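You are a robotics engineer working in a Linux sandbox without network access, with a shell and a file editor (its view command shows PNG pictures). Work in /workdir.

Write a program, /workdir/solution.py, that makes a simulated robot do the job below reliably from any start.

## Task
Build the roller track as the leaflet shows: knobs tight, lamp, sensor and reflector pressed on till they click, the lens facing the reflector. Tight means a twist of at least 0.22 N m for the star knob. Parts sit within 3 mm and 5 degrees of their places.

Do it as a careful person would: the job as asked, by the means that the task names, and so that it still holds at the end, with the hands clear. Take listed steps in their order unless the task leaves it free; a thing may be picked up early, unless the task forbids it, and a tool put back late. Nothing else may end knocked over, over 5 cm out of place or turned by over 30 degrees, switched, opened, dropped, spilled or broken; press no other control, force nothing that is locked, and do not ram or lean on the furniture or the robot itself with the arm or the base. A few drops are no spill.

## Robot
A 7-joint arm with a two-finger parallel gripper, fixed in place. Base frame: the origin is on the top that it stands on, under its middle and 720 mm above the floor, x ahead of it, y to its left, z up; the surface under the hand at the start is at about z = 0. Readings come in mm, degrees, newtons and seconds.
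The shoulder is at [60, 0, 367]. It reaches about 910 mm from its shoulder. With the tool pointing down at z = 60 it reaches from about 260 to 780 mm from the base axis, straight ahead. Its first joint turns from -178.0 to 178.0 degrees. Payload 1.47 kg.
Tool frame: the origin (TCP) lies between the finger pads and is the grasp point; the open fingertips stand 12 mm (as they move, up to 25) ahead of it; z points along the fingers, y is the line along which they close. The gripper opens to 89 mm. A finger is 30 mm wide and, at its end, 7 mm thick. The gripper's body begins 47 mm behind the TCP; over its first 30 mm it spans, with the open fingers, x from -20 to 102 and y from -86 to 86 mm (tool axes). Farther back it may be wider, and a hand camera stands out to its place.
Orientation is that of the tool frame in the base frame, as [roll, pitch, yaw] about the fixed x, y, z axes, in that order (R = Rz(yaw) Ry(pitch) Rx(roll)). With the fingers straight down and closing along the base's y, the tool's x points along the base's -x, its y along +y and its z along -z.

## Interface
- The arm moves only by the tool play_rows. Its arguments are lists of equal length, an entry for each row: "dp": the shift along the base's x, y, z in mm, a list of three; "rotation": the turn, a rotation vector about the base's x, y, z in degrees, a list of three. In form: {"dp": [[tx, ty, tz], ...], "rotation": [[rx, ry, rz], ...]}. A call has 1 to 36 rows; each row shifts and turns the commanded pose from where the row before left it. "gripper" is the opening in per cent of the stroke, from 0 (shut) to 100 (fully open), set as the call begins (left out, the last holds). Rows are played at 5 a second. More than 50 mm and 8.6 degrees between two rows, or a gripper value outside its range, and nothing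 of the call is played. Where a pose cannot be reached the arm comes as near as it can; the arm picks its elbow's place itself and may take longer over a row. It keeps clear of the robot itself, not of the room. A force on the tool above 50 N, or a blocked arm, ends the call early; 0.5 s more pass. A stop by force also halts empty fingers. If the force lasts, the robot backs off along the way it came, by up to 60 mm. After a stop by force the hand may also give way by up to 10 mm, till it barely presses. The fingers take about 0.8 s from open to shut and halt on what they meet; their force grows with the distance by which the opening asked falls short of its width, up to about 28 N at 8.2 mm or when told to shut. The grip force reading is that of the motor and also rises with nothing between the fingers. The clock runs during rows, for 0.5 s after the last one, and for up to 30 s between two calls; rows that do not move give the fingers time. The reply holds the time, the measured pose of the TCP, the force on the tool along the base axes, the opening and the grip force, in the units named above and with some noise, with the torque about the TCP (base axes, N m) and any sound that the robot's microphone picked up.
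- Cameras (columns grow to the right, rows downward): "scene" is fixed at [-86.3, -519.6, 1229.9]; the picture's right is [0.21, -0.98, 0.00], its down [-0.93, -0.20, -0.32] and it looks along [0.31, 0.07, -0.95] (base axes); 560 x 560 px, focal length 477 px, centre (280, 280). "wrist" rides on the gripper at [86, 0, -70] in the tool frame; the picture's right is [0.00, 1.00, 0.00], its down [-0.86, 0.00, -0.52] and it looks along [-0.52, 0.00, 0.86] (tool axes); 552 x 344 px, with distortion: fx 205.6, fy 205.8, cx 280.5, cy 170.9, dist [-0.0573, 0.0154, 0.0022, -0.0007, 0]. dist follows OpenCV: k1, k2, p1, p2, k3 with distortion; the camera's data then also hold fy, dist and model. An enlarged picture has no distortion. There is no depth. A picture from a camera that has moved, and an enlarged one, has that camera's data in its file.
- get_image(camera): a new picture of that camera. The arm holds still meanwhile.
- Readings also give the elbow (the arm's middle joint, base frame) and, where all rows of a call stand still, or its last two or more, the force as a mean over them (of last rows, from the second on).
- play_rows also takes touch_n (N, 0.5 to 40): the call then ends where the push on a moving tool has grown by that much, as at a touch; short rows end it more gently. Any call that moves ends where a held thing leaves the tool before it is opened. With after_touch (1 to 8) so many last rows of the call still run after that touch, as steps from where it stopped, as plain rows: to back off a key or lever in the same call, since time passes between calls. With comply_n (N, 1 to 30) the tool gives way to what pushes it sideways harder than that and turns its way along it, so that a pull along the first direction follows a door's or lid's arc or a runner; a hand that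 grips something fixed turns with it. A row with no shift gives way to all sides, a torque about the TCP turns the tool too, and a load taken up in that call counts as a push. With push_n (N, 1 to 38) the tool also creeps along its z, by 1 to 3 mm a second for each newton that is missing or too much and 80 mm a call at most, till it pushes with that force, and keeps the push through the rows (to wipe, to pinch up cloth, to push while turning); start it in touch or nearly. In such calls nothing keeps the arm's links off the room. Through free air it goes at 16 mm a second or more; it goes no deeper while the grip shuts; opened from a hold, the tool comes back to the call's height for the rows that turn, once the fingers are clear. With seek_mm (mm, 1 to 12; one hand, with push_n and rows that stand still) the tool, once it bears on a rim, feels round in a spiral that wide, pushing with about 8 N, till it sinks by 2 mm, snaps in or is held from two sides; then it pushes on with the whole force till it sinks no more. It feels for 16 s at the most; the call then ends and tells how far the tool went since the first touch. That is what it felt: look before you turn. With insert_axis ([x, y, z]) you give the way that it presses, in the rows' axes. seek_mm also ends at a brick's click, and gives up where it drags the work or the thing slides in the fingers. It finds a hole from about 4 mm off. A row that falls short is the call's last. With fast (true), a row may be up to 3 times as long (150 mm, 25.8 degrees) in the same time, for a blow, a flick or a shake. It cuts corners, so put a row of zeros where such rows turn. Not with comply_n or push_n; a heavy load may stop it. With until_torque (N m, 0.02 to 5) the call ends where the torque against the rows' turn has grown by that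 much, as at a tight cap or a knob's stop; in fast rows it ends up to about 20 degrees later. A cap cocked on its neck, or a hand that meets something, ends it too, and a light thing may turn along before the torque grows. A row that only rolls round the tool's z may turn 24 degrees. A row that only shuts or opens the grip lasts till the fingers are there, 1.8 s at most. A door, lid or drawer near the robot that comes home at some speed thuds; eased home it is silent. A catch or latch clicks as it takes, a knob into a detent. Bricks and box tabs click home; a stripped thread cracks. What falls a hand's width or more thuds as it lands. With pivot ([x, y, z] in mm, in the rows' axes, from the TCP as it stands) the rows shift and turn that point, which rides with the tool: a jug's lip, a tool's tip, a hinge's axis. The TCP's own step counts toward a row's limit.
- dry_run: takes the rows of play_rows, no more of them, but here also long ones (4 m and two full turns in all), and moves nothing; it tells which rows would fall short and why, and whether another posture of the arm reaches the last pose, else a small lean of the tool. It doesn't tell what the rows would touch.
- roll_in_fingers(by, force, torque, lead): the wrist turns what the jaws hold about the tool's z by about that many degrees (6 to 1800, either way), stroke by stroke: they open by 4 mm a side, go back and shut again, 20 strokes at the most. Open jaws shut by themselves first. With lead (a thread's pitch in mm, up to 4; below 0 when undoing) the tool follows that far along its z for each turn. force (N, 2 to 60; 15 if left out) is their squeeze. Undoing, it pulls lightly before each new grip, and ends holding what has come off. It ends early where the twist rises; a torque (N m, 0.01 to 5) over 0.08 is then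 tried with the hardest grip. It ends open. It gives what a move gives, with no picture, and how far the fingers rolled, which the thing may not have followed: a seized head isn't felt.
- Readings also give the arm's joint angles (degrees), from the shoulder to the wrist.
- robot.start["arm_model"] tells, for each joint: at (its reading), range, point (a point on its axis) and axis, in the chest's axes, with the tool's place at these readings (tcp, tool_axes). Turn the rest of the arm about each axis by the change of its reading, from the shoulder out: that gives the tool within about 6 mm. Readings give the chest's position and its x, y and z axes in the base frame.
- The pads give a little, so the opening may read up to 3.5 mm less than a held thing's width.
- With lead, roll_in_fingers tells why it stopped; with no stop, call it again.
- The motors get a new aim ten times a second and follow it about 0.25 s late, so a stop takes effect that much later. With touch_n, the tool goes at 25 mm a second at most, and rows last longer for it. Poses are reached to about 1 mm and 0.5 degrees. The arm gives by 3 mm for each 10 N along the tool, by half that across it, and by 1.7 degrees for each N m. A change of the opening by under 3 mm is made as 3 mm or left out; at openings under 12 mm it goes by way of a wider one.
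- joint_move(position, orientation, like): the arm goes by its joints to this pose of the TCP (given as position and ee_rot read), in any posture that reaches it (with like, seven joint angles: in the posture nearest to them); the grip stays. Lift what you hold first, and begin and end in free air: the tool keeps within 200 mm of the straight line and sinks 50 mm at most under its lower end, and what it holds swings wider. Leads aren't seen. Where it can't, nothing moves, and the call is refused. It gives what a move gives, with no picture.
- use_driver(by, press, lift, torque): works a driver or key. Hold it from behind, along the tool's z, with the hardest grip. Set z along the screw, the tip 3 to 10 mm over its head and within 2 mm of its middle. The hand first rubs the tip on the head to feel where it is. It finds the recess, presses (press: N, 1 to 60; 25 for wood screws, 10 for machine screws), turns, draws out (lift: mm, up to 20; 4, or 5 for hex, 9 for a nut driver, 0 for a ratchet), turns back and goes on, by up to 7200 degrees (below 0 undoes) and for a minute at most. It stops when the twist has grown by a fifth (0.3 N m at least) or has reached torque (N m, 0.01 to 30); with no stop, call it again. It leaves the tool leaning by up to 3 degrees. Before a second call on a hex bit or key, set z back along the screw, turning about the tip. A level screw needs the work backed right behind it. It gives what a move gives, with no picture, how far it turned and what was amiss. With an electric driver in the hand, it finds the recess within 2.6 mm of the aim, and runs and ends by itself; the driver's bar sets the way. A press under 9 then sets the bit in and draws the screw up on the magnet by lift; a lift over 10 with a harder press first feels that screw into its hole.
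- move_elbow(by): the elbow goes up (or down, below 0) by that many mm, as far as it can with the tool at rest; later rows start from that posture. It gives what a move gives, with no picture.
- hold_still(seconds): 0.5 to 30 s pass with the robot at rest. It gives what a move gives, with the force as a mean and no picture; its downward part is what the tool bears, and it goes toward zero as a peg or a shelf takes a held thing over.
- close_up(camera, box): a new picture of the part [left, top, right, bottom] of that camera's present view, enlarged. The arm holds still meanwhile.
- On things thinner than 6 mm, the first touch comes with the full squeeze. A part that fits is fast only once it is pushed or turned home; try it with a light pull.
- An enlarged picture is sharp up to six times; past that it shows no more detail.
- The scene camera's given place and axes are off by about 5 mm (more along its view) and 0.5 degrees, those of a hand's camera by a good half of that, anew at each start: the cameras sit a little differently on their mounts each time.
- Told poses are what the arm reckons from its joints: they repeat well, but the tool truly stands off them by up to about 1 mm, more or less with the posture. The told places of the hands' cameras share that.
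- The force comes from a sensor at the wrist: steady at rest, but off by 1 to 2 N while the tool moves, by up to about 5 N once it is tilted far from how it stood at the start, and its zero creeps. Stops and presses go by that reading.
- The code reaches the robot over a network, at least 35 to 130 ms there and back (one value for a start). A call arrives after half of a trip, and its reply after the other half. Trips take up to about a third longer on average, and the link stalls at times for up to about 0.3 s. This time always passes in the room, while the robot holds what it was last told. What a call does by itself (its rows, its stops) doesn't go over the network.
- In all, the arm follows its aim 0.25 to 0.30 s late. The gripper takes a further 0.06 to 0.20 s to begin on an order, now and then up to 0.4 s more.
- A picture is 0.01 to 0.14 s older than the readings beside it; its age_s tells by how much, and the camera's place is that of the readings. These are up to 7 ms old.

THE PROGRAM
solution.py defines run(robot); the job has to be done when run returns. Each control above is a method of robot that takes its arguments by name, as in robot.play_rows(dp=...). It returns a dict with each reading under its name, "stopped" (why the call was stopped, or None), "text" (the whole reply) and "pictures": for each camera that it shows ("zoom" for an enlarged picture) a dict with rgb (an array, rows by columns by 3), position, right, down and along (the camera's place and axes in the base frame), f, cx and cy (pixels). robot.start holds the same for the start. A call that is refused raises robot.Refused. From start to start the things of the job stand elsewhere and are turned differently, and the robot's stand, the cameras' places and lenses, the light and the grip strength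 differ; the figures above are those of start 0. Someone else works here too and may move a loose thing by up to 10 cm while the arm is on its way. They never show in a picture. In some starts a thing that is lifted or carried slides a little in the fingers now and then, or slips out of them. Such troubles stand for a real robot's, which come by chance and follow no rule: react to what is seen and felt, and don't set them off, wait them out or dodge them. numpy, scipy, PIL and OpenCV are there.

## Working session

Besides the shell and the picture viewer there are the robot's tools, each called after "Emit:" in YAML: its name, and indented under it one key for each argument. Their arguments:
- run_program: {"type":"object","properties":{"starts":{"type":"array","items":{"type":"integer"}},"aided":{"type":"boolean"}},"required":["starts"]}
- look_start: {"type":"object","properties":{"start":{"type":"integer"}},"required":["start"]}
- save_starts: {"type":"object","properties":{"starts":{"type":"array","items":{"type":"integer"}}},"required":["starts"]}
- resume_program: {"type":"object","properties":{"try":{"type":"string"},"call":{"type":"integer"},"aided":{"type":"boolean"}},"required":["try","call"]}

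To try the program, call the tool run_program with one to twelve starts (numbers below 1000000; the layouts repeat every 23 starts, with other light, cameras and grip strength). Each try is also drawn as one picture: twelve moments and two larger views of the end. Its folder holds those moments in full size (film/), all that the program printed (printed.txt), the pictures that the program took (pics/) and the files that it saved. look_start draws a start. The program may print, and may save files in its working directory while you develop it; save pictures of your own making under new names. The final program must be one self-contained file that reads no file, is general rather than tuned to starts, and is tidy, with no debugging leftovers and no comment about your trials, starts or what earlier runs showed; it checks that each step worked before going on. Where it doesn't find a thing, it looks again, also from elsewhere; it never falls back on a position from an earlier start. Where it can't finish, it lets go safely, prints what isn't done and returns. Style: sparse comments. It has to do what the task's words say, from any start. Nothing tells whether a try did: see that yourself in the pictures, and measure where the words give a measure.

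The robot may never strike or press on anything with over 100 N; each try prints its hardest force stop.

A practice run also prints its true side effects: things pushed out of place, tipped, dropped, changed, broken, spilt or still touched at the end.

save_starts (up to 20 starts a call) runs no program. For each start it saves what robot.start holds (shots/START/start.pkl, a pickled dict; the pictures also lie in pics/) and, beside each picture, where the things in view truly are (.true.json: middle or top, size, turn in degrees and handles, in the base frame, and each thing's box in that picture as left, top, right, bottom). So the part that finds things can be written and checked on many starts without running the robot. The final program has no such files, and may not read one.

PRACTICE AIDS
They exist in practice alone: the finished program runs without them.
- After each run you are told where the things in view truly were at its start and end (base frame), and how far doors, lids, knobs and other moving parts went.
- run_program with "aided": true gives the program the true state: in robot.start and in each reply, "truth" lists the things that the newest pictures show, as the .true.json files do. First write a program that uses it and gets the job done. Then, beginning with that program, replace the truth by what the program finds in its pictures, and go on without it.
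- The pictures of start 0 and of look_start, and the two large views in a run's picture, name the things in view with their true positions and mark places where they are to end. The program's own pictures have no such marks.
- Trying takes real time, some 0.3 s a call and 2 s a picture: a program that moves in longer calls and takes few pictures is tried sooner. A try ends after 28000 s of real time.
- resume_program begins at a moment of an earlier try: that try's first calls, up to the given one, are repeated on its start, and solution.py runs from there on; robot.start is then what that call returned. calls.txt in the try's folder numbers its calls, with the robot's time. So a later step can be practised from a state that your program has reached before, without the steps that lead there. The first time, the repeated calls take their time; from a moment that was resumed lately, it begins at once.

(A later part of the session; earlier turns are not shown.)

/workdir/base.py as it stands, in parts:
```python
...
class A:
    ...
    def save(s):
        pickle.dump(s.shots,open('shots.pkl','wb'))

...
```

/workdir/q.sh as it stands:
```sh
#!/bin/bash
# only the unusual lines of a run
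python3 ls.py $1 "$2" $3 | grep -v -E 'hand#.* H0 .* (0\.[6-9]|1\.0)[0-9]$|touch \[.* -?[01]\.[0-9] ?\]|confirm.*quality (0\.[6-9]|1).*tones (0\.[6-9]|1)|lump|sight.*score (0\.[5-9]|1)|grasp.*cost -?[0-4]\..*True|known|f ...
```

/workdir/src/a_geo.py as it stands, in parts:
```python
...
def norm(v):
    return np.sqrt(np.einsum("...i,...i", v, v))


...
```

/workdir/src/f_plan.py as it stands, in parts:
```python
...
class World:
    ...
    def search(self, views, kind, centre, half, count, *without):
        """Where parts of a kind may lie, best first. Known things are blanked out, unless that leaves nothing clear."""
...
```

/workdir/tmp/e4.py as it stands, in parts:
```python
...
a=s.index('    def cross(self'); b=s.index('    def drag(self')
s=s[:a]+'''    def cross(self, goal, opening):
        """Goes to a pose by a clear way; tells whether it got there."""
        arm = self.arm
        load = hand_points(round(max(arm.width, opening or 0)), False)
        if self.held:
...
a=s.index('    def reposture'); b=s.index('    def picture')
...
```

```bash
cd /workdir && grep -n -E "^STEP|known" runs/023_start25/log.txt | cut -c1-330 | head -20; sed -n 1,30p runs/023_start25/log.txt | grep -v '#' | cut -c1-200 | head -20
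```

```text
85:  known [('rail', 430, -247, 11, -101, 0.92), ('rail', 431, -580, 11, 93, 0.91), ('stop', 279, -276, 22, 84, 0.92), ('roller', 102, -249, 16, 90, 0.89), ('roller', 473, 168, 13, 160, 0.83), ('roller', 245, 33, 21, 0, 0.77), ('roller', 401, 34, 21, 1, 0.71), ('roller', 271, -79, 14, 3, 0.69), ('roller', 401, -29, 22, 0, 0.94),
86:STEP 0 steel roller calls 59 t 95.7
135:  known [('rail', 430, -247, 11, -101, 0.92), ('rail', 431, -580, 11, 93, 0.91), ('roller', 102, -249, 16, 90, 0.89), ('roller', 473, 168, 13, 160, 0.83), ('roller', 245, 33, 21, 0, 0.77), ('roller', 401, 34, 21, 1, 0.71), ('roller', 271, -79, 14, 3, 0.69), ('roller', 401, -29, 22, 0, 0.94), ('lamp', 205, -641, 26, 0, 0.86),
185:  known [('rail', 430, -247, 11, -101, 0.92), ('rail', 431, -580, 11, 93, 0.91), ('roller', 102, -249, 16, 90, 0.89), ('roller', 473, 168, 13, 160, 0.83), ('roller', 245, 33, 21, 0, 0.77), ('roller', 401, 34, 21, 1, 0.71), ('roller', 271, -79, 14, 3, 0.69), ('roller', 401, -29, 22, 0, 0.94), ('lamp', 205, -641, 26, 0, 0.86),
238:  known [('rail', 430, -247, 11, -101, 0.92), ('rail', 431, -580, 11, 93, 0.91), ('roller', 102, -249, 16, 90, 0.89), ('roller', 473, 168, 13, 160, 0.83), ('roller', 245, 33, 21, 0, 0.77), ('roller', 401, 34, 21, 1, 0.71), ('roller', 271, -79, 14, 3, 0.69), ('roller', 401, -29, 22, 0, 0.94), ('lamp', 205, -641, 26, 0, 0.86),
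266:STEP 1 steel roller calls 178 t 331.0
317:  known [('rail', 430, -247, 11, -101, 0.92), ('rail', 431, -580, 11, 93, 0.91), ('roller', 312, -213, 44, 0, 0.77), ('roller', 245, 33, 21, 0, 0.77), ('roller', 401, 34, 21, 1, 0.71), ('roller', 271, -79, 14, 3, 0.69), ('roller', 401, -29, 22, 0, 0.94), ('lamp', 205, -641, 26, 0, 0.86), ('reflector', 163, -559, 27, -178, 0.
427:  known [('rail', 430, -247, 11, -101, 0.92), ('rail', 431, -580, 11, 93, 0.91), ('roller', 312, -213, 44, 0, 0.77), ('roller', 245, 33, 21, 0, 0.77), ('roller', 401, 34, 21, 1, 0.71), ('roller', 271, -79, 14, 3, 0.69), ('roller', 401, -29, 22, 0, 0.94), ('lamp', 205, -641, 26, 0, 0.86), ('reflector', 163, -559, 27, -178, 0.
455:STEP 2 steel roller calls 313 t 546.1
483:STEP 3 steel roller calls 333 t 585.0
510:STEP 4 steel roller calls 352 t 628.1
624:  known [('rail', 430, -247, 11, -101, 0.92), ('rail', 431, -580, 11, 93, 0.91), ('roller', 337, -78, 14, 2, 0.48), ('roller', 401, -29, 22, 0, 0.94), ('lamp', 205, -641, 26, 0, 0.86), ('reflector', 163, -559, 27, -178, 0.83), ('knob', 76, -572, 18, -14, 0.92), ('knob', 321, -554, 18, 43, 0.92), ('knob', 268, -787, 18, -11, 
734:  known [('rail', 430, -247, 11, -101, 0.92), ('rail', 431, -580, 11, 93, 0.91), ('roller', 337, -78, 14, 2, 0.48), ('roller', 401, -29, 22, 0, 0.94), ('lamp', 205, -641, 26, 0, 0.86), ('reflector', 163, -559, 27, -178, 0.83), ('knob', 76, -572, 18, -14, 0.92), ('knob', 321, -554, 18, 43, 0.92), ('knob', 268, -787, 18, -11, 
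791:  known [('rail', 430, -247, 11, -101, 0.92), ('rail', 431, -580, 11, 93, 0.91), ('roller', 362, -78, 14, -178, 0.5), ('roller', 401, -29, 22, 0, 0.94), ('lamp', 205, -641, 26, 0, 0.86), ('reflector', 163, -559, 27, -178, 0.83), ('knob', 76, -572, 18, -14, 0.92), ('knob', 321, -554, 18, 43, 0.92), ('knob', 268, -787, 18, -11
900:  known [('rail', 430, -247, 11, -101, 0.92), ('rail', 431, -580, 11, 93, 0.91), ('roller', 362, -78, 14, -178, 0.5), ('roller', 401, -29, 22, 0, 0.94), ('lamp', 205, -641, 26, 0, 0.86), ('reflector', 163, -559, 27, -178, 0.83), ('knob', 76, -572, 18, -14, 0.92), ('knob', 321, -554, 18, 43, 0.92), ('knob', 268, -787, 18, -11
936:  known [('rail', 430, -247, 11, -101, 0.92), ('rail', 431, -580, 11, 93, 0.91), ('roller', 362, -78, 15, -178, 0.51), ('roller', 401, -29, 22, 0, 0.94), ('lamp', 205, -641, 26, 0, 0.86), ('reflector', 163, -559, 27, -178, 0.83), ('knob', 76, -572, 18, -14, 0.92), ('knob', 321, -554, 18, 43, 0.92), ('knob', 268, -787, 18, -1
1049:  known [('rail', 430, -247, 11, -101, 0.92), ('rail', 431, -580, 11, 93, 0.91), ('roller', 362, -78, 15, -178, 0.51), ('roller', 401, -29, 22, 0, 0.94), ('lamp', 205, -641, 26, 0, 0.86), ('reflector', 163, -559, 27, -178, 0.83), ('knob', 76, -572, 18, -14, 0.92), ('knob', 321, -554, 18, 43, 0.92), ('knob', 268, -787, 18, -
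1091:  known [('rail', 430, -247, 11, -101, 0.92), ('rail', 431, -580, 11, 93, 0.91), ('roller', 362, -78, 15, -178, 0.5), ('roller', 401, -29, 22, 0, 0.94), ('lamp', 205, -641, 26, 0, 0.86), ('reflector', 163, -559, 27, -178, 0.83), ('knob', 76, -572, 18, -14, 0.92), ('knob', 321, -554, 18, 43, 0.92), ('knob', 268, -787, 18, -1
1205:  known [('rail', 430, -247, 11, -101, 0.92), ('rail', 431, -580, 11, 93, 0.91), ('roller', 362, -78, 15, -178, 0.5), ('roller', 401, -29, 22, 0, 0.94), ('lamp', 205, -641, 26, 0, 0.86), ('reflector', 163, -559, 27, -178, 0.83), ('knob', 76, -572, 18, -14, 0.92), ('knob', 321, -554, 18, 43, 0.92), ('knob', 268, -787, 18, -1
1268:STEP 5 brake roller calls 917 t 1590.9
    . 1.8 play_ [0.0 0.0 123.0] {'gripper': 100.0} p[494.9 -200.5 399.4] r[-180.0 0.1 -180.0] F[0.1 0.0 -0.1] T[0.0 0.01 0.0] w88.9/0.0 q[-19 0 -5 105 0 75 155]  
    . 4.0 joint  {} p[448.5 185.0 379.7] r[179.8 -0.2 -64.3] F[0.1 -0.2 0.0] T[0.02 0.01 0.0] w88.9/0.1 q[24 -9 2 118 0 71 90]  
    . 5.1 hold_  {'seconds': 0.5} p[448.8 184.6 379.7] r[179.8 -0.1 -64.5] F[0.07 -0.08 -0.04] T[0.01 0.03 0.0] w88.9/0.0 q[23 -9 2 118 0 71 90]  
    . 7.4 joint  {} p[489.0 -32.9 380.2] r[-179.9 0.0 -94.8] F[0.2 -0.1 0.1] T[0.0 0.04 0.0] w88.9/0.1 q[-1 -9 -3 118 0 71 91]  
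    . 8.4 hold_  {'seconds': 0.5} p[489.0 -32.9 380.3] r[-179.9 0.0 -94.8] F[0.16 -0.04 0.11] T[0.02 0.03 -0.01] w88.9/0.1 q[-1 -9 -3 118 0 71 91]  
    . 10.1 joint  {} p[413.6 -243.4 380.3] r[-179.9 -0.1 -124.6] F[0.0 0.0 0.0] T[-0.01 0.01 0.0] w88.9/0.0 q[-33 -10 -1 118 0 71 90]  
    . 11.1 hold_  {'seconds': 0.5} p[414.0 -242.6 380.1] r[-179.9 -0.1 -124.6] F[0.06 0.11 -0.02] T[-0.04 0.0 0.0] w88.9/0.0 q[-33 -10 -1 118 0 71 90]  
    . 13.4 joint  {} p[245.4 -388.2 379.5] r[-180.0 0.0 -154.4] F[0.1 0.1 0.0] T[-0.02 0.02 0.0] w88.9/0.0 q[-61 -9 -3 118 0 71 90]  
    . 14.4 hold_  {'seconds': 0.5} p[245.4 -388.3 379.7] r[-180.0 0.0 -154.4] F[0.12 0.03 -0.02] T[-0.01 0.02 0.0] w88.9/0.0 q[-61 -9 -3 118 0 71 90]  
    . 16.6 joint  {} p[48.8 -429.3 379.8] r[179.9 0.1 178.6] F[0.2 -0.1 -0.1] T[0.02 0.04 0.0] w88.9/0.0 q[-89 -9 -3 118 0 71 90]  
    . 17.7 hold_  {'seconds': 0.5} p[48.8 -429.4 379.7] r[179.9 0.1 178.6] F[0.2 0.01 -0.09] T[-0.01 0.04 0.0] w88.9/0.0 q[-89 -9 -3 118 0 71 90]  
    . 22.9 joint  {} p[26.4 -428.9 379.9] r[179.8 0.0 -4.6] F[0.1 0.1 -0.1] T[-0.02 0.02 0.0] w88.9/0.1 q[-89 -9 -5 118 -1 71 -89]  
    . 23.9 hold_  {'seconds': 0.5} p[26.5 -428.9 379.9] r[179.8 0.0 -4.6] F[0.06 0.03 -0.11] T[-0.01 0.0 -0.01] w88.9/0.0 q[-89 -9 -5 118 -1 71 -89]  
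    . 26.2 joint  {} p[244.1 -388.9 379.7] r[-179.9 -0.1 25.6] F[0.0 0.1 -0.1] T[-0.03 0.0 -0.01] w88.9/0.0 q[-63 -9 -2 118 0 71 -90]  
    . 27.2 hold_  {'seconds': 0.5} p[244.2 -388.9 379.7] r[-179.9 -0.1 25.6] F[0.07 0.08 -0.14] T[-0.01 0.02 0.01] w88.9/0.1 q[-63 -9 -2 118 0 71 -90]  
    . 29.5 joint  {} p[413.2 -245.0 379.5] r[-179.8 0.1 55.5] F[0.0 0.0 0.0] T[0.0 -0.01 0.0] w88.9/0.0 q[-34 -9 0 118 0 71 -90]  
```

```bash
cd /workdir && sed -i 's/python3 ls.py \$1 "\$2" \$3/python3 ls.py $1 "$2" "${3:-ZZZZ}"/' q.sh && ./q.sh 023_start25 '' 'STEP 8' | grep -v 'examined light' | head -120; grep -c 'examined light' runs/023_start25/log.txt; grep -m3 -n 'examined light' runs/023_start25/log.txt
```

```text
 unwind [55. 25. -116. 117. 23. 76. 113.]
[0 steel roller]
 grasp end stop cost 1.8 h[30.] open 46 direct False z [-0. -0. -1.] rest 0
 park end stop at [-7. -480. 0.] up [0. 0. 1.] z [-0. -0. -1.]
INJECT end stop 3 22
   ! 117.4 {'heard': 'thud'}
TROUBLE the end stop slipped out
 examined end stop [202.1 -295.5 63.8] up [0. 1. 0.] yaw -91 [0.99, 0.36]
 grasp star knob cost 0.4 h[28.] open 52 direct False z [-0. -0. -1.] rest 0
 park star knob at [73. -470. 0.] up [0. 0. 1.] z [-0. -0. -1.]
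INJECT star knob 16 17
TROUBLE the star knob slipped out
 examined star knob [72.2 -470.6 17.5] up [0. 0. 1.] yaw -150 [0.94, 0.23]
 grasp end stop cost 40.1 hold [15. 0. 22.5] open 67 direct False z [-0.01 -0.59 -0.81] rest 1
 park end stop at [-39. -510. 50.] up [-1. 0. 0.] z [0. -0.81 -0.58]
 unwind [-31. -12. -36. 119. -7. 71. -144.]
TROUBLE the arm finds no way
 park end stop at [-38. -445. 50.] up [-1. 0. 0.] z [-0.21 -0.79 -0.58]
 unwind [-64. -9. -5. 118. -0. 71. -9.]
TROUBLE the arm finds no way
 park end stop at [133. -493. 50.] up [-1. 0. 0.] z [0.81 0. -0.58]
[1 steel roller]
 hand#56 H0 -0.2 -0.2 0.6 -3.0 0.21
 hand#57 H26 12.0 -1.0 6.8 -3.0 0.35
 touch [-0.3 0.2 -3.8]
 confirm#58 steel roller off [-0.7 -0.7 0. 0. 0. 3.4] quality 0.32 tones 0.41
 examined steel roller [312.4 -212.7 44.5] up [0.63 0. 0.77] yaw 0 [0.77, 0.37]
TROUBLE the steel roller doesn't sit in its place
 grasp steel roller cost 5.1 h[0.] open 39 direct True z [0.16 0. -0.99] rest 0
[4 steel roller]
 drag steel roller cost 40.0 by [100. 0. 0.]
 sight#110 steel roller [271.5 -80.1 13.4] moved [0.1 -1.4 -0.1 0. 0.9 0.1] score 0.21
 examined steel roller [271.8 -78.5 14. ] up [0. 0. 1.] yaw 3 [0.48, 0.01]
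 examined steel roller [289.2 -78.1 14.7] up [-0.01 0. 1. ] yaw 3 [0.42, 0.4]
 drag steel roller cost 40.0 by [100. 0. 0.]
 sight#117 steel roller [289. -80.3 13.5] moved [-0.2 -2.2 -1.2 0. -2. -1.2] score 0.17
 examined steel roller [289.3 -77.7 13.9] up [0.01 0. 1. ] yaw 2 [0.45, 0.38]
 examined steel roller [316.3 -78.5 13.9] up [-0.01 0. 1. ] yaw -178 [0.45, 0.45]
 drag steel roller cost 40.0 by [100. 3. 0.]
 examined steel roller [337.2 -78.5 14. ] up [0.01 0. 1. ] yaw 2 [0.48, 0.46]
TROUBLE there is no way to grip the steel roller
 examined steel roller [336.8 -78.4 14.8] up [-0.01 0. 1. ] yaw -178 [0.49, 0.48]
 drag steel roller cost 40.0 by [70. 2. 0.]
 examined steel roller [362. -78.1 14.1] up [-0.01 0. 1. ] yaw -178 [0.5, 0.49]
 grasp steel roller cost 15.3 hold [-47. 0. 0.] open 39 direct False z [-0. 0.28 -0.96] rest 0
TROUBLE the fingers met something
 examined steel roller [362.1 -78.1 14.3] up [-0.01 0. 1. ] yaw -178 [0.51, 0.5]
 grasp steel roller cost 15.0 hold [-47. 0. 0.] open 39 direct False z [-0. 0.28 -0.96] rest 0
TROUBLE the fingers met something
 unwind [-24. -19. 57. 118. 16. 73. 76.]
 examined steel roller [362.2 -78.1 14.4] up [-0.01 0. 1. ] yaw -178 [0.5, 0.49]
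 grasp steel roller cost 18.0 hold [-47. 0. 0.] open 39 direct False z [-0.21 0.13 -0.97] rest 0
 sight#252 steel roller [362.2 -77.9 14.7] moved [0.3 -0.2 1.5 -0. 0.3 -0.2] score 0.36
TROUBLE the fingers met something
 unwind [-46. -38. 68. 116. 35. 82. 61.]
 examined steel roller [362.4 -78.2 14.3] up [0.01 0. 1. ] yaw 2 [0.51, 0.51]
 grasp steel roller cost 18.3 hold [47. 0. 0.] open 39 direct False z [-0.21 0.13 -0.97] rest 0
 park steel roller at [563. 140. 15.] up [0. 0. 1.] z [0. 0.01 -1. ]
[7 guide rail]
 grasp guide rail cost 6.8 hold [0. -20. 14.] open 13 direct True z [-0.2 0.04 -0.98] rest 0
58
388:  examined light sensor [223.2 296.3  16.8] up [-0.03  1.   -0.06] yaw -88 [0.15, 0.13]
402:  examined light sensor [435.6 299.6   8. ] up [ 0.99  0.17 -0.  ] yaw -90 [0.23, 0.14]
414:  examined light sensor [357.9 280.7  19.1] up [-0.11  0.99  0.03] yaw 90 [0.17, 0.14]
```

```bash
cd /workdir && grep -n known runs/023_start25/log.txt | head -6 | grep -o -E "^[0-9]+|\('sensor[^)]*\)"; grep -n -E "sensor" runs/023_start25/log.txt | grep -v known | head -30 | cut -c1-170; sed -n 266,300p runs/023_start25/log.txt | cut -c1-210; ls runs/023_start25/film
```

```text
85
('sensor', 566, -528, 25, -1, 0.66)
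135
('sensor', 566, -528, 25, -1, 0.66)
185
('sensor', 566, -528, 25, -1, 0.66)
238
('sensor', 566, -528, 25, -1, 0.66)
317
427
58:   cand light sensor [ 566. -528.   25.] -1 contrast 0.66 score 0.66
316:  check light sensor [ 566. -528.   25.] score 0.03
373:   lump light sensor [223. 296.  17.] up [-0.03  1.   -0.06] fill 0.79 score 0.44 others [(0.42, 1), (0.41, 1), (0.39, 1), (0.38, 1)]
374:   lump light sensor [436. 300.   8.] up [ 0.99  0.17 -0.  ] fill 0.74 score 0.32 others [(0.28, 2), (0.26, 1), (0.25, 1), (0.24, 1)]
375:   lump light sensor [358. 281.  19.] up [-0.11  0.99  0.03] fill 0.42 score 0.18 others [(0.16, 2), (0.16, 1), (0.14, 1), (0.13, 1)]
376:   lump light sensor [414. 303. 102.] up [-0.18 -0.07  0.98] fill 0.48 score 0.17 others [(0.16, 2), (0.15, 0), (0.14, 2), (0.13, 2)]
386:   lump light sensor [222. 300.   8.] up [ 0.99  0.11 -0.04] fill 0.78 score 0.15 others [(0.13, 1), (0.12, 1), (0.11, 1), (0.1, 1)]
387:   lump light sensor [265. 229.  15.] up [-0.99  0.05  0.13] fill 0.62 score 0.13 others [(0.11, 1), (0.1, 1), (0.09, 1), (0.08, 1)]
388:  examined light sensor [223.2 296.3  16.8] up [-0.03  1.   -0.06] yaw -88 [0.15, 0.13]
400:   lump light sensor [431. 299.  15.] up [-0.96  0.14  0.26] fill 0.80 score 0.14 others [(0.14, 1), (0.13, 1), (0.11, 1), (0.1, 1)]
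401:   lump light sensor [406. 246.  15.] up [-0.18  0.98 -0.06] fill 0.61 score 0.23 others [(0.21, 1), (0.18, 1), (0.17, 1), (0.15, 1)]
402:  examined light sensor [435.6 299.6   8. ] up [ 0.99  0.17 -0.  ] yaw -90 [0.23, 0.14]
412:   lump light sensor [425. 290.  12.] up [ 0.99 -0.15 -0.07] fill 0.74 score 0.14 others [(0.13, 1), (0.11, 1), (0.1, 1), (0.09, 1)]
413:   lump light sensor [274. 317.  30.] up [ 0.47 -0.05  0.88] fill 0.52 score 0.17 others [(0.15, 0), (0.14, 2), (0.13, 1), (0.11, 0)]
414:  examined light sensor [357.9 280.7  19.1] up [-0.11  0.99  0.03] yaw 90 [0.17, 0.14]
424:   lump light sensor [444. 298.   2.] up [-0.1  -1.    0.03] fill 0.80 score 0.21 others [(0.17, 1), (0.16, 1), (0.15, 1), (0.14, 1)]
425:   lump light sensor [389. 230.  17.] up [ 0.41 -0.9  -0.13] fill 0.61 score 0.21 others [(0.19, 1), (0.17, 1), (0.15, 1), (0.13, 1)]
426:  examined light sensor [413.6 302.5 102.1] up [-0.18 -0.07  0.98] yaw -0 [0.21, 0.21]
677:   lump light sensor [437. 270.  46.] up [-0.4   0.9   0.14] fill 0.73 score 0.27 others [(0.26, 1), (0.26, 0), (0.25, 2), (0.25, 0)]
678:   lump light sensor [251. 286.  15.] up [ 0.99 -0.16  0.01] fill 0.59 score 0.46 others [(0.45, 2), (0.44, 2), (0.44, 1), (0.4, 2)]
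679:   lump light sensor [412. 280.  15.] up [ 0.95 -0.31 -0.07] fill 0.74 score 0.33 others [(0.29, 0), (0.26, 1), (0.24, 1), (0.23, 2)]
680:   lump light sensor [383. 241.  77.] up [-0.18  0.98 -0.07] fill 0.61 score 0.17 others [(0.15, 1), (0.14, 1), (0.12, 1), (0.11, 1)]
692:   lump light sensor [248. 317.  21.] up [ 0.01  0.92 -0.4 ] fill 0.76 score 0.14 others [(0.11, 1), (0.1, 1), (0.1, 0), (0.09, 1)]
693:   lump light sensor [313. 220.  15.] up [-0.17  0.96 -0.21] fill 0.56 score 0.15 others [(0.12, 1), (0.1, 1), (0.09, 1), (0.08, 1)]
694:  examined light sensor [251.  286.4  14.8] up [ 0.99 -0.16  0.01] yaw 58 [0.15, 0.14]
706:   lump light sensor [437. 298.   0.] up [-0.19 -0.98  0.01] fill 0.80 score 0.16 others [(0.15, 1), (0.14, 1), (0.11, 1), (0.1, 1)]
707:   lump light sensor [404. 348.  14.] up [-0.08 -1.   -0.01] fill 0.57 score 0.21 others [(0.19, 1), (0.17, 1), (0.15, 1), (0.15, 0)]
708:  examined light sensor [411.6 280.3  14.7] up [ 0.95 -0.31 -0.07] yaw -11 [0.21, 0.16]
719:   lump light sensor [432. 299.  13.] up [-0.37  0.91  0.17] fill 0.80 score 0.14 others [(0.13, 1), (0.12, 1), (0.11, 1), (0.1, 1)]
720:   lump light sensor [404. 247.  13.] up [-0.09  0.99  0.12] fill 0.57 score 0.19 others [(0.18, 1), (0.13, 1), (0.12, 1), (0.11, 1)]
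STEP 1 steel roller calls 178 t 331.0
  grasp steel roller cost 1.3 hold [0. 0. 0.] open 52 direct True z [-0.03  0.01 -1.  ] rest 0
    . 341.6 play_ [191.6 327.1 -15.2] {'gripper': 58.4} p[475.7 167.0 104.5] r[179.9 2.0 -19.8] F[0.3 -0.1 -0.2] T[0.01 0.06 0.0] w51.5/0.0 q[7 22 14 132 -8 29 47]  
    . 342.6 hold_  {'seconds': 0.5} p[475.7 166.6 104.7] r[179.9 2.0 -19.8] F[0.33 -0.06 -0.25] T[0.01 0.06 0.0] w51.5/0.0 q[7 21 14 132 -8 29 47]  
    # picture 55
  sight steel roller [472.2 168.1  14.8] moved [0.6 0.5 1.7 0.  1.9 0.3] score 0.74
  grasp steel roller cost 0.4 hold [0. 0. 0.] open 52 direct True z [-0.  0. -1.] rest 0
    . 344.2 play_ [-3.3 1.5 -1.2] {'gripper': 58.4} p[473.3 168.0 103.9] r[-179.9 0.3 -19.9] F[0.5 0.2 -0.5] T[-0.03 0.07 -0.01] w51.5/0.1 q[8 21 13 134 -10 27 49]  
    . 346.2 play_ [-1.0 0.1 -30.4] {'touch_n': 6} p[471.8 168.2 73.3] r[180.0 0.4 -19.2] F[0.3 -0.1 -0.2] T[0.01 0.05 0.0] w51.5/0.0 q[10 26 11 133 -12 22 50]  
    . 348.6 play_ [0.4 -0.1 -44.8] {'touch_n': 6} p[472.4 168.8 28.7] r[180.0 -0.1 -19.6] F[0.4 -0.1 -0.2] T[0.01 0.06 0.0] w51.5/0.1 q[13 33 7 131 -15 16 53]  
    . 349.8 play_ [0.0 0.0 0.0] {'gripper': 0.0} p[472.6 168.3 28.9] r[-179.9 -0.1 -19.5] F[0.19 0.35 -0.01] T[0.01 0.05 0.02] w30.2/24.9 q[13 33 7 131 -15 16 53]  
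    . 353.5 play_ [0.0 0.0 75.0] {'touch_n': 12} p[471.9 167.9 102.9] r[180.0 0.1 -19.6] F[0.4 -0.1 -2.0] T[0.04 0.15 0.0] w29.5/24.5 q[9 21 12 134 -10 26 49]  
    . 354.5 hold_  {'seconds': 0.5} p[472.6 168.2 103.1] r[180.0 0.1 -19.6] F[0.51 -0.02 -2.1] T[0.04 0.17 -0.01] w29.5/24.7 q[9 21 12 134 -10 26 49]  
    # picture 56
  hand#56 H0 -0.2 -0.2 0.6 -3.0 0.21
    . 359.9 play_ [-190.2 -380.8 0.2] {} p[282.6 -213.4 104.3] r[179.7 -3.7 -0.4] F[1.0 -1.3 -0.1] T[0.0 -0.06 -0.1] w29.5/24.7 q[-26 1 -17 164 13 12 -54]  
    . 360.9 hold_  {'seconds': 0.5} p[282.3 -212.9 104.2] r[179.7 -3.5 -0.6] F[1.18 -1.77 -0.55] T[-0.04 0.0 -0.18] w29.5/24.1 q[-26 1 -17 164 12 12 -54]  
    # picture 57
  hand#57 H26 12.0 -1.0 6.8 -3.0 0.35
    . 362.7 play_ [-13.3 0.3 -3.5] {} p[269.2 -212.5 100.5] r[-179.8 -6.1 0.1] F[0.9 -1.0 -0.4] T[-0.03 -0.05 -0.12] w29.2/25.0 q[-27 1 -16 166 27 10 -69]  
    . 366.5 play_ [-0.2 -0.1 -41.8] {'touch_n': 4} p[268.6 -212.4 59.8] r[180.0 -6.5 0.0] F[-0.1 -2.5 -0.5] T[0.02 -0.03 -0.27] w29.5/25.4 q[-42 14 7 160 64 2 -100]  
  touch [-0.30981834  0.22750533 -3.81884525]
    . 367.7 play_ [0.0 0.0 0.0] {'gripper': 47.2} p[268.5 -212.2 58.3] r[-179.8 -5.8 0.4] F[0.26 -0.8 -0.29] T[0.0 0.06 0.0] w41.8/0.0 q[-40 14 4 160 60 3 -97]  
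    . 370.2 play_ [-6.1 -0.3 59.7] {} p[263.6 -212.7 118.1] r[-179.8 -5.8 0.4] F[0.3 0.0 -0.5] T[-0.01 0.03 -0.01] w41.8/0.0 q[-32 -5 -15 168 13 14 -60]  
    . 371.3 hold_  {'seconds': 0.5} p[263.5 -212.7 118.1] r[-179.8 -5.8 0.4] F[0.26 -0.04 -0.45] T[0.0 0.03 -0.01] w41.8/0.1 q[-32 -5 -15 168 13 14 -60]  
    # picture 58
  confirm steel roller off [-0.7 -0.7  0.   0.   0.   3.4] quality 0.32 tones 0.41
    . 374.3 play_ [27.5 23.8 65.9] {'gripper': 100.0} p[290.9 -188.3 184.0] r[180.0 -0.2 71.5] F[0.0 -0.2 -0.7] T[0.02 0.02 0.0] w88.9/0.0 q[-24 -19 -16 162 -8 37 -105]  
    . 375.3 hold_  {'seconds': 0.5} p[290.9 -188.4 183.9] r[180.0 -0.2 71.4] F[0.29 -0.1 -0.5] T[0.02 0.06 -0.01] w88.9/0.2 q[-24 -19 -16 162 -8 37 -105]  
    # picture 59
    . 379.4 play_ [10.2 -41.5 0.1] {'gripper': 100.0} p[301.6 -230.3 183.9] r[179.9 0.2 -43.6] F[0.3 0.1 -0.4] T[-0.03 0.05 0.0] w88.9/0.0 q[-40 -11 -4 155 -1 36 1]  
    . 380.4 hold_  {'seconds': 0.5} p[301.6 -230.1 183.9] r[179.9 0.2 -43.5] F[0.32 0.12 -0.46] T[-0.01 0.05 0.0] w88.9/0.0 q[-40 -11 -4 155 -1 36 1]  
    # picture 60
    . 384.7 play_ [-41.9 8.4 0.1] {'gripper': 100.0} p[259.2 -221.4 184.0] r[179.8 -0.3 -158.8] F[0.4 0.0 -0.7] T[0.01 0.05 0.0] w88.9/0.1 q[-56 -18 9 162 4 36 108]  
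    . 385.7 hold_  {'seconds': 0.5} p[259.4 -221.5 184.1] r[179.8 -0.3 -158.7] F[0.4 -0.04 -0.59] T[0.0 0.05 0.0] w88.9/0.1 q[-56 -18 9 162 4 37 108]  
00_0s.png
01_100s.png
02_168s.png
03_346s.png
04_681s.png
05_936s.png
06_1279s.png
07_1573s.png
08_2162s.png
09_2956s.png
10_3276s.png
11_3735s.png
```

View /workdir/runs/023_start25/film.png

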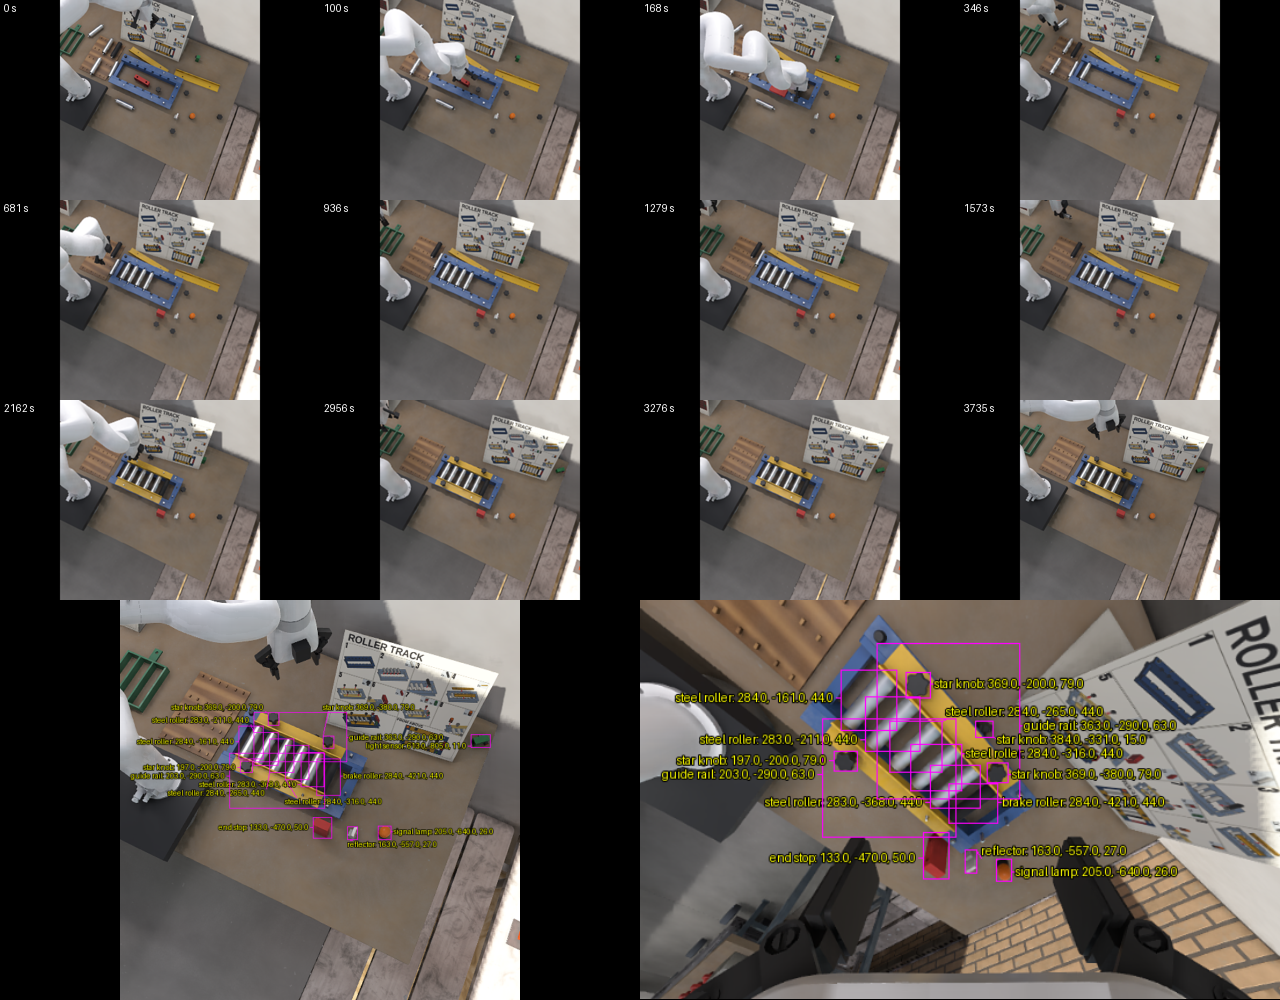

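```bash
cd /workdir && python3 - <<'E'
from PIL import Image
import glob
fs=sorted(glob.glob('runs/023_start25/film/*.png'))
ims=[Image.open(fs[k]).convert('RGB') for k in (2,3,8,9)]
print(ims[0].size)
w,h=ims[0].size
M=Image.new('RGB',(2*w,2*h))
for k,i in enumerate(ims): M.paste(i,(k%2*w,k//2*h))
M.save('tmp/a.png')
E
awk '$1=="." && $2>165 && $2<335' runs/023_start25/log.txt | grep -v hold_ | sed -E 's/\{[^}]*\}//; s/ T\[[^]]*\]//' | cut -c1-190
```

```text
(640, 400)
    . 166.9 play_ [-0.2 0.2 -44.3]  p[267.6 -391.8 46.5] r[179.9 -0.1 -163.4] F[0.2 -0.1 0.1] w51.5/0.0 q[-63 30 1 133 -1 18 102]  
    . 168.0 play_ [0.0 0.0 0.0]  p[267.2 -392.0 46.5] r[179.9 0.2 -163.3] F[0.15 0.04 0.13] w29.9/25.2 q[-63 30 1 133 -1 18 102]  
    . 171.8 play_ [0.0 0.0 75.0]  p[267.2 -392.2 122.0] r[179.9 0.2 -163.3] F[0.1 0.1 -0.2] w29.9/24.9 q[-65 17 2 134 -1 29 102]  
    . 181.4 play_ [-193.8 -78.9 -6.6]  p[73.3 -471.3 114.6] r[-179.9 -0.1 -90.0] F[0.2 -0.1 0.0] w29.9/24.9 q[-93 22 5 128 -3 30 4]  
    . 182.7 play_ [0.1 0.3 -17.0]  p[74.0 -470.9 98.1] r[-179.9 -0.1 -90.0] F[0.1 0.0 -0.1] w43.9/0.1 q[-93 24 4 128 -3 28 4]  
    . 184.1 play_ [0.0 0.0 0.0]  p[74.0 -470.9 98.1] r[-179.9 -0.1 -90.0] F[0.2 0.07 -0.12] w0.0/20.9 q[-93 24 4 128 -3 28 4]  
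    . 186.8 play_ [-0.1 0.1 50.0]  p[73.6 -470.8 148.3] r[-179.9 -0.1 -90.0] F[0.1 0.0 -0.2] w0.0/19.9 q[-93 17 4 128 -2 35 3]  
    . 189.8 play_ [0.4 -0.1 171.7]  p[73.5 -471.2 319.8] r[179.7 0.0 -168.3] F[0.2 0.0 -0.1] w88.9/0.0 q[-85 1 -4 117 0 62 80]  
    . 195.9 play_ [0.6 0.3 0.4]  p[73.8 -471.2 319.3] r[-179.9 0.2 -8.1] F[0.3 -0.1 -0.1] w88.9/0.0 q[-81 1 -7 117 0 62 -80]  
    . 209.0 play_ [20.6 11.7 -161.8]  p[94.4 -459.0 158.0] r[-179.6 -0.1 26.4] F[0.2 -0.1 0.1] w88.9/0.1 q[-80 14 -5 130 2 36 -114]  
    . 214.1 play_ [-21.8 -36.8 -0.4]  p[72.0 -496.0 157.9] r[-180.0 0.1 -88.7] F[0.4 0.0 -0.1] w88.9/0.0 q[-67 21 -22 122 12 39 -9]  
    . 219.2 play_ [-23.1 35.3 -0.6]  p[49.3 -460.6 157.3] r[179.8 0.0 156.3] F[0.2 -0.2 -0.2] w88.9/0.0 q[-46 20 -45 129 24 39 95]  
    . 220.4 move_   p[49.3 -460.7 157.4] r[179.8 0.0 156.4] F[0.1 -0.1 -0.1] w88.9/0.1 q[-59 17 -32 130 15 37 102]  {'out of reach approached as far as the arm can': 'row 1'}
    . 233.0 play_ [101.8 94.4 -6.5]  p[151.3 -365.7 152.2] r[165.3 -11.4 -52.1] F[0.1 0.0 -0.3] w67.0/0.1 q[-53 -1 -26 157 -50 11 22]  
    . 237.4 play_ [51.5 104.9 -6.2]  p[203.1 -261.5 146.4] r[-179.5 36.2 89.8] F[0.3 -0.2 -0.3] w67.0/0.1 q[-50 -14 -9 170 -113 22 -40]  
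    . 239.7 play_ [-0.4 0.3 -1.6]  p[202.7 -260.7 145.5] r[-179.6 36.2 89.6] F[0.1 -0.1 -0.2] w67.0/0.2 q[-50 -14 -9 170 -113 22 -40]  
    . 241.7 play_ [-0.3 -18.5 -25.0]  p[202.6 -279.7 119.6] r[-179.7 35.8 89.5] F[0.1 -0.2 -0.1] w67.0/0.1 q[-49 -2 -11 164 -126 23 -26]  
    . 244.2 play_ [-0.6 -26.0 -35.5]  p[202.1 -305.9 83.8] r[-179.7 35.8 89.5] F[0.1 -0.1 -0.4] w67.0/0.0 q[-50 11 -10 157 -138 25 -12]  
    . 246.3 play_ [0.0 0.0 0.0]  p[202.2 -305.7 83.9] r[-179.7 35.8 89.5] F[0.09 0.01 -0.09] w45.4/25.0 q[-50 11 -10 157 -138 24 -12]  
    . 249.9 play_ [0.0 0.0 75.0]  p[201.6 -305.6 159.6] r[-179.8 35.8 89.5] F[0.1 -0.1 -1.6] w45.4/25.3 q[-52 -10 -14 164 -114 18 -46]  
    . 256.2 play_ [5.7 -98.5 220.6]  p[207.5 -404.1 379.5] r[179.6 0.4 80.3] F[0.3 -0.2 -1.4] w45.4/25.1 q[-31 -12 -36 119 -7 71 -144]  
    . 259.6 joint   p[207.3 -403.7 379.9] r[179.9 0.0 -61.0] F[0.2 -0.2 -1.5] w45.4/24.6 q[-64 -9 -5 118 -1 71 -8]  
    . 260.4 play_ [0.0 0.0 1.0]  p[207.3 -403.8 380.6] r[179.8 0.0 -60.9] F[0.2 -0.2 -1.4] w45.4/24.4 q[-64 -9 -5 118 -1 71 -8]  
    . 265.1 play_ [-0.0 -0.3 -1.1]  p[207.8 -404.8 380.4] r[-179.7 0.0 -60.9] F[0.0 -0.3 -1.1] w45.4/24.8 q[-64 -9 -5 118 0 71 -9]  
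    . 266.2 joint   p[207.5 -404.1 380.5] r[-179.9 0.2 -75.3] F[0.0 0.0 -1.2] w45.4/24.9 q[-65 -9 -5 118 -1 71 6]  
    . 267.0 play_ [0.0 0.0 1.0]  p[207.6 -403.8 380.9] r[-179.9 0.2 -75.2] F[0.1 -0.2 -1.4] w45.4/25.0 q[-65 -9 -5 118 -1 71 6]  
    . 274.6 play_ [-94.6 -66.7 -291.5]  p[113.4 -470.6 89.8] r[-179.5 -54.7 -0.8] F[0.0 -0.1 -1.4] w44.6/24.6 q[-96 40 -9 114 66 69 -153]  
    . 276.6 play_ [-2.0 -0.3 3.5]  p[111.4 -471.2 93.9] r[179.8 -57.9 0.3] F[0.0 -0.1 -1.4] w44.6/24.7 q[-98 41 -9 112 66 72 -154]  
    . 279.6 play_ [-0.3 0.7 -66.6]  p[111.2 -471.3 43.0] r[179.7 -57.8 0.4] F[-0.4 0.2 0.1] w44.6/25.1 q[-98 49 -8 108 68 70 -158] stopped in row 10: the force on the tool changed by as much
    . 280.8 play_ [0.0 0.0 0.0]  p[111.6 -470.0 42.9] r[179.7 -57.8 0.4] F[-0.17 -0.05 -0.15] w64.8/0.1 q[-98 49 -8 109 68 70 -158]  
    . 282.6 play_ [-50.8 -0.0 32.0]  p[60.8 -470.0 75.3] r[179.7 -57.8 0.4] F[-0.1 0.0 -0.3] w64.8/0.0 q[-102 46 -11 107 63 76 -157]  
    . 286.0 play_ [-99.2 25.3 244.7]  p[-39.7 -445.1 320.0] r[-180.0 0.1 -22.7] F[0.1 -0.1 -0.2] w88.9/0.0 q[-76 -2 -27 120 -1 62 -79]  
    . 292.1 play_ [1.2 0.5 -0.0]  p[-37.5 -445.1 319.3] r[179.8 0.2 177.7] F[0.3 -0.1 -0.1] w88.9/0.0 q[-75 -2 -27 120 -1 62 81]  
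    . 303.2 play_ [139.3 189.2 -215.2]  p[101.0 -255.5 104.1] r[-179.8 4.5 -90.6] F[0.3 -0.2 -0.2] w51.5/0.1 q[-62 -4 -20 168 -2 21 10]  
    . 304.1 move_   p[100.9 -255.7 104.4] r[-179.8 4.5 -90.8] F[0.2 -0.1 -0.1] w51.5/0.2 q[-62 -4 -20 168 -2 21 10]  {'out of reach approached as far as the arm can': 'row 1'}
    . 307.3 play_ [13.5 7.8 0.5]  p[115.2 -248.1 105.6] r[171.9 -0.2 -90.2] F[0.1 -0.3 -0.3] w51.5/0.1 q[-66 -6 -11 170 -28 20 39]  
    . 309.3 play_ [-4.9 0.3 -30.4]  p[110.6 -247.2 74.8] r[171.9 0.0 -90.7] F[0.2 -0.1 -0.4] w51.5/0.1 q[-68 4 -13 168 -37 12 47]  
    . 311.8 play_ [-6.6 -0.5 -44.1]  p[103.3 -248.6 30.8] r[172.3 0.3 -90.7] F[0.2 0.1 -0.1] w51.5/0.0 q[-60 20 -24 163 -51 -1 58]  
    . 312.9 play_ [0.0 0.0 0.0]  p[103.3 -248.2 30.8] r[172.3 0.3 -90.4] F[0.35 -0.05 0.26] w29.5/24.9 q[-60 20 -25 163 -51 -1 58]  
    . 316.6 play_ [0.0 0.0 75.0]  p[103.4 -247.3 105.5] r[172.3 0.3 -90.3] F[0.2 -0.1 -1.9] w29.5/25.0 q[-68 -6 -12 170 -27 20 36]  
    . 321.3 play_ [179.6 87.0 -0.9]  p[283.0 -161.2 104.3] r[179.9 0.8 -0.1] F[0.1 -0.1 -1.8] w29.5/24.7 q[-32 -3 -4 168 -3 16 -33]  
    . 323.4 play_ [0.6 0.7 -7.6]  p[284.0 -160.4 96.7] r[179.9 0.9 0.3] F[0.4 -0.1 -1.8] w29.5/24.4 q[-32 -1 -4 168 -3 14 -33]  
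    . 327.2 play_ [-0.6 -0.2 -41.8]  p[284.5 -160.2 59.9] r[-179.9 0.4 0.3] F[0.5 0.0 -1.1] w29.5/25.5 q[-34 11 -1 166 2 3 -37] stopped in row 16: the force on the tool changed by as much as
    . 328.2 play_ [0.0 0.0 0.0]  p[284.5 -160.3 59.8] r[-179.9 0.3 -0.2] F[0.4 0.04 -0.14] w41.8/0.1 q[-34 11 -1 166 2 3 -37]  
    . 329.9 play_ [0.3 -0.1 60.0]  p[284.3 -159.8 120.0] r[-179.9 0.3 -0.2] F[0.4 -0.1 -0.3] w41.8/0.0 q[-32 -8 -3 168 -2 20 -34]  
```

View /workdir/tmp/a.png

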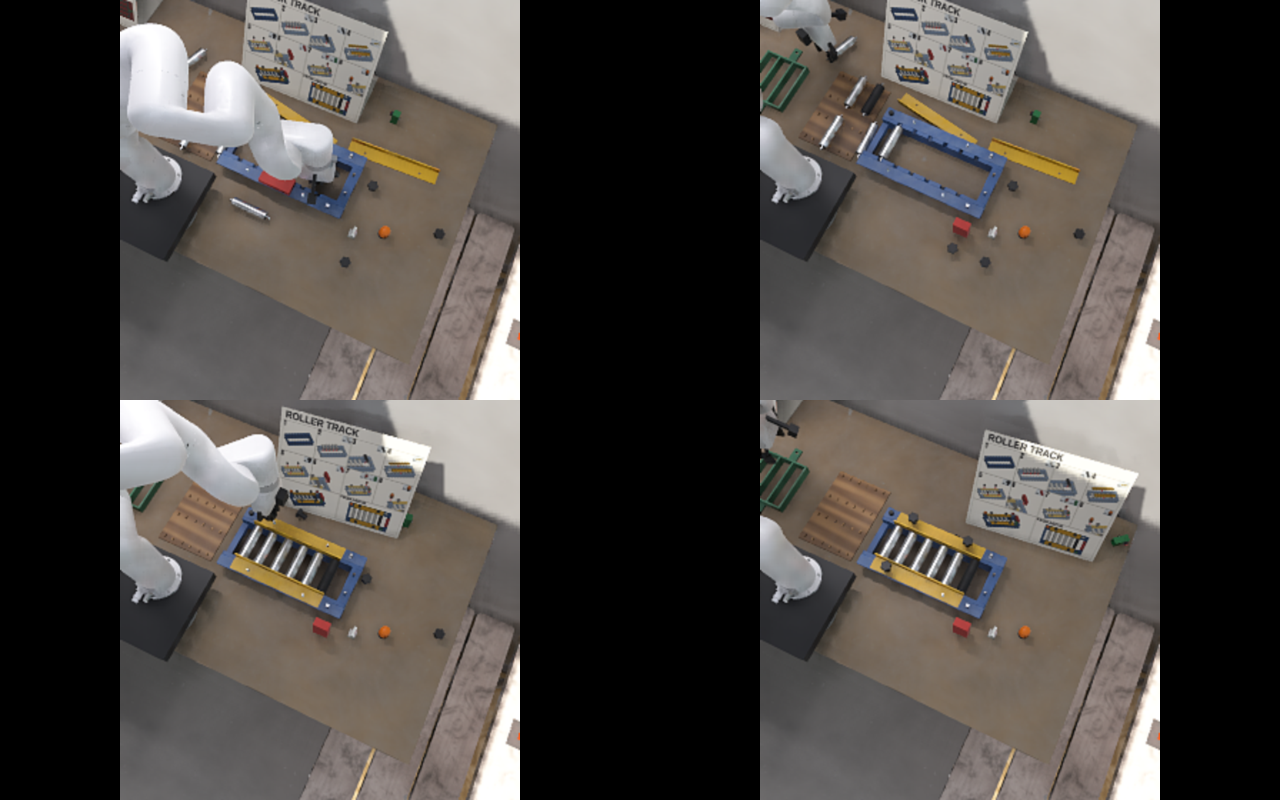

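```bash
cd /workdir && sed -n 300,345p runs/023_start25/log.txt | grep -v -E 'hold_|# pic|lump' | sed -E 's/\{[^}]*\}//; s/ T\[[^]]*\]//' | cut -c1-170; grep -E 'leaflet|tray' runs/023_start25/log.txt; awk '$1=="."' runs/023_start25/log.txt | python3 -c "
import sys,re,numpy as np
for l in sys.stdin:
    p=np.array(re.search(r' p\[([^\]]*)\]',l).group(1).split(),float); F=np.array(re.search(r' F\[([^\]]*)\]',l).group(1).split(),float)
    if p[2]>140 and np.linalg.norm(F[:2])>1.2: print(l.split()[1],l.split()[2],p,F)
" | head -40
```

```text
  examined steel roller [ 312.4 -212.7   44.5] up [0.63 0.   0.77] yaw 0 [0.77, 0.37]
TROUBLE the steel roller doesn't sit in its place
    . 388.9 play_ [46.8 -13.2 135.9]  p[306.3 -234.7 319.8] r[-179.7 0.1 -123.9] F[0.5 -0.3 -0.8] w88.9/0.1 q[-51 -25 6 142 3 62 78]  
    . 395.2 play_ [-0.1 -0.2 0.6]  p[306.8 -234.9 319.7] r[179.9 -0.1 36.7] F[0.4 0.0 -0.5] w88.9/0.1 q[-22 -26 -19 142 -9 63 -72]  
  check steel roller [ 312. -213.   46.] score 0.81
  check steel roller [271. -80.  14.] score 0.53
  check light sensor [ 566. -528.   25.] score 0.03
  known [('rail', 430, -247, 11, -101, 0.92), ('rail', 431, -580, 11, 93, 0.91), ('roller', 312, -213, 44, 0, 0.77), ('roller', 245, 33, 21, 0, 0.77), ('roller', 401, 34,
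    . 400.9 play_ [109.9 475.2 60.4]  p[415.7 240.5 380.7] r[179.9 0.0 -55.9] F[0.4 -0.2 -0.4] w88.9/0.1 q[-6 -12 36 118 7 72 84]  
    . 402.4 joint   p[416.4 240.2 379.1] r[179.7 0.1 -55.9] F[0.5 -0.1 -0.3] w88.9/0.1 q[32 -9 2 118 0 71 90]  
    . 405.7 joint   p[489.1 30.9 379.6] r[-180.0 -0.1 -85.9] F[0.4 -0.1 -0.5] w88.9/0.0 q[6 -9 -2 118 0 71 90]  
    . 408.2 joint   p[445.7 -188.4 379.9] r[179.8 0.4 -116.2] F[0.3 0.0 -0.6] w88.9/0.1 q[-26 -9 0 118 0 71 90]  
    . 411.5 joint   p[300.6 -356.6 379.5] r[-179.8 -0.2 -146.0] F[0.4 0.0 -0.4] w88.9/0.0 q[-55 -9 -1 118 0 71 90]  
    . 414.1 joint   p[112.1 -427.0 379.7] r[-179.9 0.3 -172.8] F[0.5 0.0 -0.5] w88.9/0.2 q[-81 -9 -2 118 0 71 90]  
    . 419.5 joint   p[91.1 -428.7 379.6] r[-179.9 0.1 4.2] F[0.5 0.0 -0.5] w88.9/0.1 q[-81 -9 -4 118 -1 71 -89]  
    . 422.8 joint   p[298.6 -357.2 380.4] r[-179.9 -0.2 34.0] F[0.4 0.0 -0.4] w88.9/0.0 q[-55 -9 -1 118 0 71 -90]  
   leaflet [ 501. -213.] -89 0.74 0.43
   leaflet [497. 372.] -115 0.41 0.06
   tray [323.  32.] 0 0.62 0.78
1922.8 play_ [ 556.5 -543.3  167.2] [-2.3  1.5  0.8]
1923.8 hold_ [ 556.8 -543.8  166.4] [-2.45  1.89  1.08]
2252.3 play_ [ 558.3 -552.8  169.4] [-3.1  2.2  1.8]
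2253.3 hold_ [ 558.3 -553.1  169.3] [-3.09  1.76  1.77]
2431.6 play_ [ 436.  -239.6  149.6] [-0.1  1.4  0.2]
2784.2 play_ [ 543.6 -437.   207.2] [-1.5  1.   0.7]
3130.1 play_ [ -14.2 -423.7  380.1] [1.2 0.7 0.1]
3201.1 play_ [ -44.8 -130.4  246.8] [ 0.8  1.  -0.2]
3222.9 play_ [389.5 276.3 380.7] [0.9 0.8 0. ]
3231.6 joint [482.1 -81.3 380.4] [1.  0.8 0.1]
3232.7 hold_ [482.1 -81.3 380.3] [0.99 0.8  0.08]
3248.1 joint [ 202.3 -405.7  379.5] [1.  0.9 0.1]
3250.6 joint [ 386.  -280.8  379.5] [1.  0.7 0.1]
3253.8 joint [481.8 -83.3 380.3] [1.1 0.7 0.1]
3254.9 hold_ [481.8 -83.3 380.2] [1.07 0.56 0.08]
3281.1 play_ [264.2 253.6 168.9] [1.  0.7 0.2]
3282.0 move_ [264.2 253.8 169. ] [1.1 0.9 0.2]
3283.1 hold_ [264.2 253.8 169. ] [1.01 0.78 0.27]
3287.6 play_ [399.  284.2 256.6] [1.  0.7 0. ]
3288.5 move_ [398.5 284.4 256.6] [1.  0.8 0. ]
3289.5 hold_ [398.5 284.4 256.6] [ 1.    0.7  -0.02]
3299.5 play_ [367.4 317.7 256.7] [1.1 0.6 0. ]
3300.4 move_ [367.4 317.6 256.6] [1.2 0.6 0.1]
3301.5 hold_ [367.4 317.6 256.6] [1.19 0.6  0.08]
3305.4 play_ [304.5 284.6 152.3] [1.1 0.7 0.2]
3306.3 move_ [305.  284.7 152.6] [1.1 0.8 0.1]
3307.3 hold_ [304.9 284.7 152.6] [1.1  0.71 0.16]
3311.3 play_ [346.  294.4 152.9] [ 0.9  0.8 -0.3]
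3332.9 play_ [374.9 302.  194. ] [1.1 0.8 0.2]
3333.8 move_ [375.  302.1 193.9] [1.  0.7 0. ]
3334.8 hold_ [375.  302.1 193.9] [1.   0.72 0.02]
3352.9 play_ [-129.8 -281.7  319.7] [ 1.1  0.6 -0.1]
3353.9 hold_ [-129.4 -282.   319.6] [ 1.05  0.62 -0.08]
3367.2 play_ [416.5 240.7 379.9] [ 1.1  0.8 -0.1]
3372.4 joint [416.9 240.5 380.4] [0.9 0.8 0. ]
3373.4 hold_ [416.8 240.6 380.4] [1.   0.77 0.01]
3375.7 joint [488.5  30.  380. ] [1.  0.7 0. ]
3379.2 hold_ [ 446.1 -187.7  379.8] [0.97 0.73 0.02]
3382.5 hold_ [ 301.8 -356.1  379.4] [ 0.97  0.71 -0.11]
3384.0 joint [ 112.8 -425.8  379.7] [ 1.1  0.6 -0.1]
```

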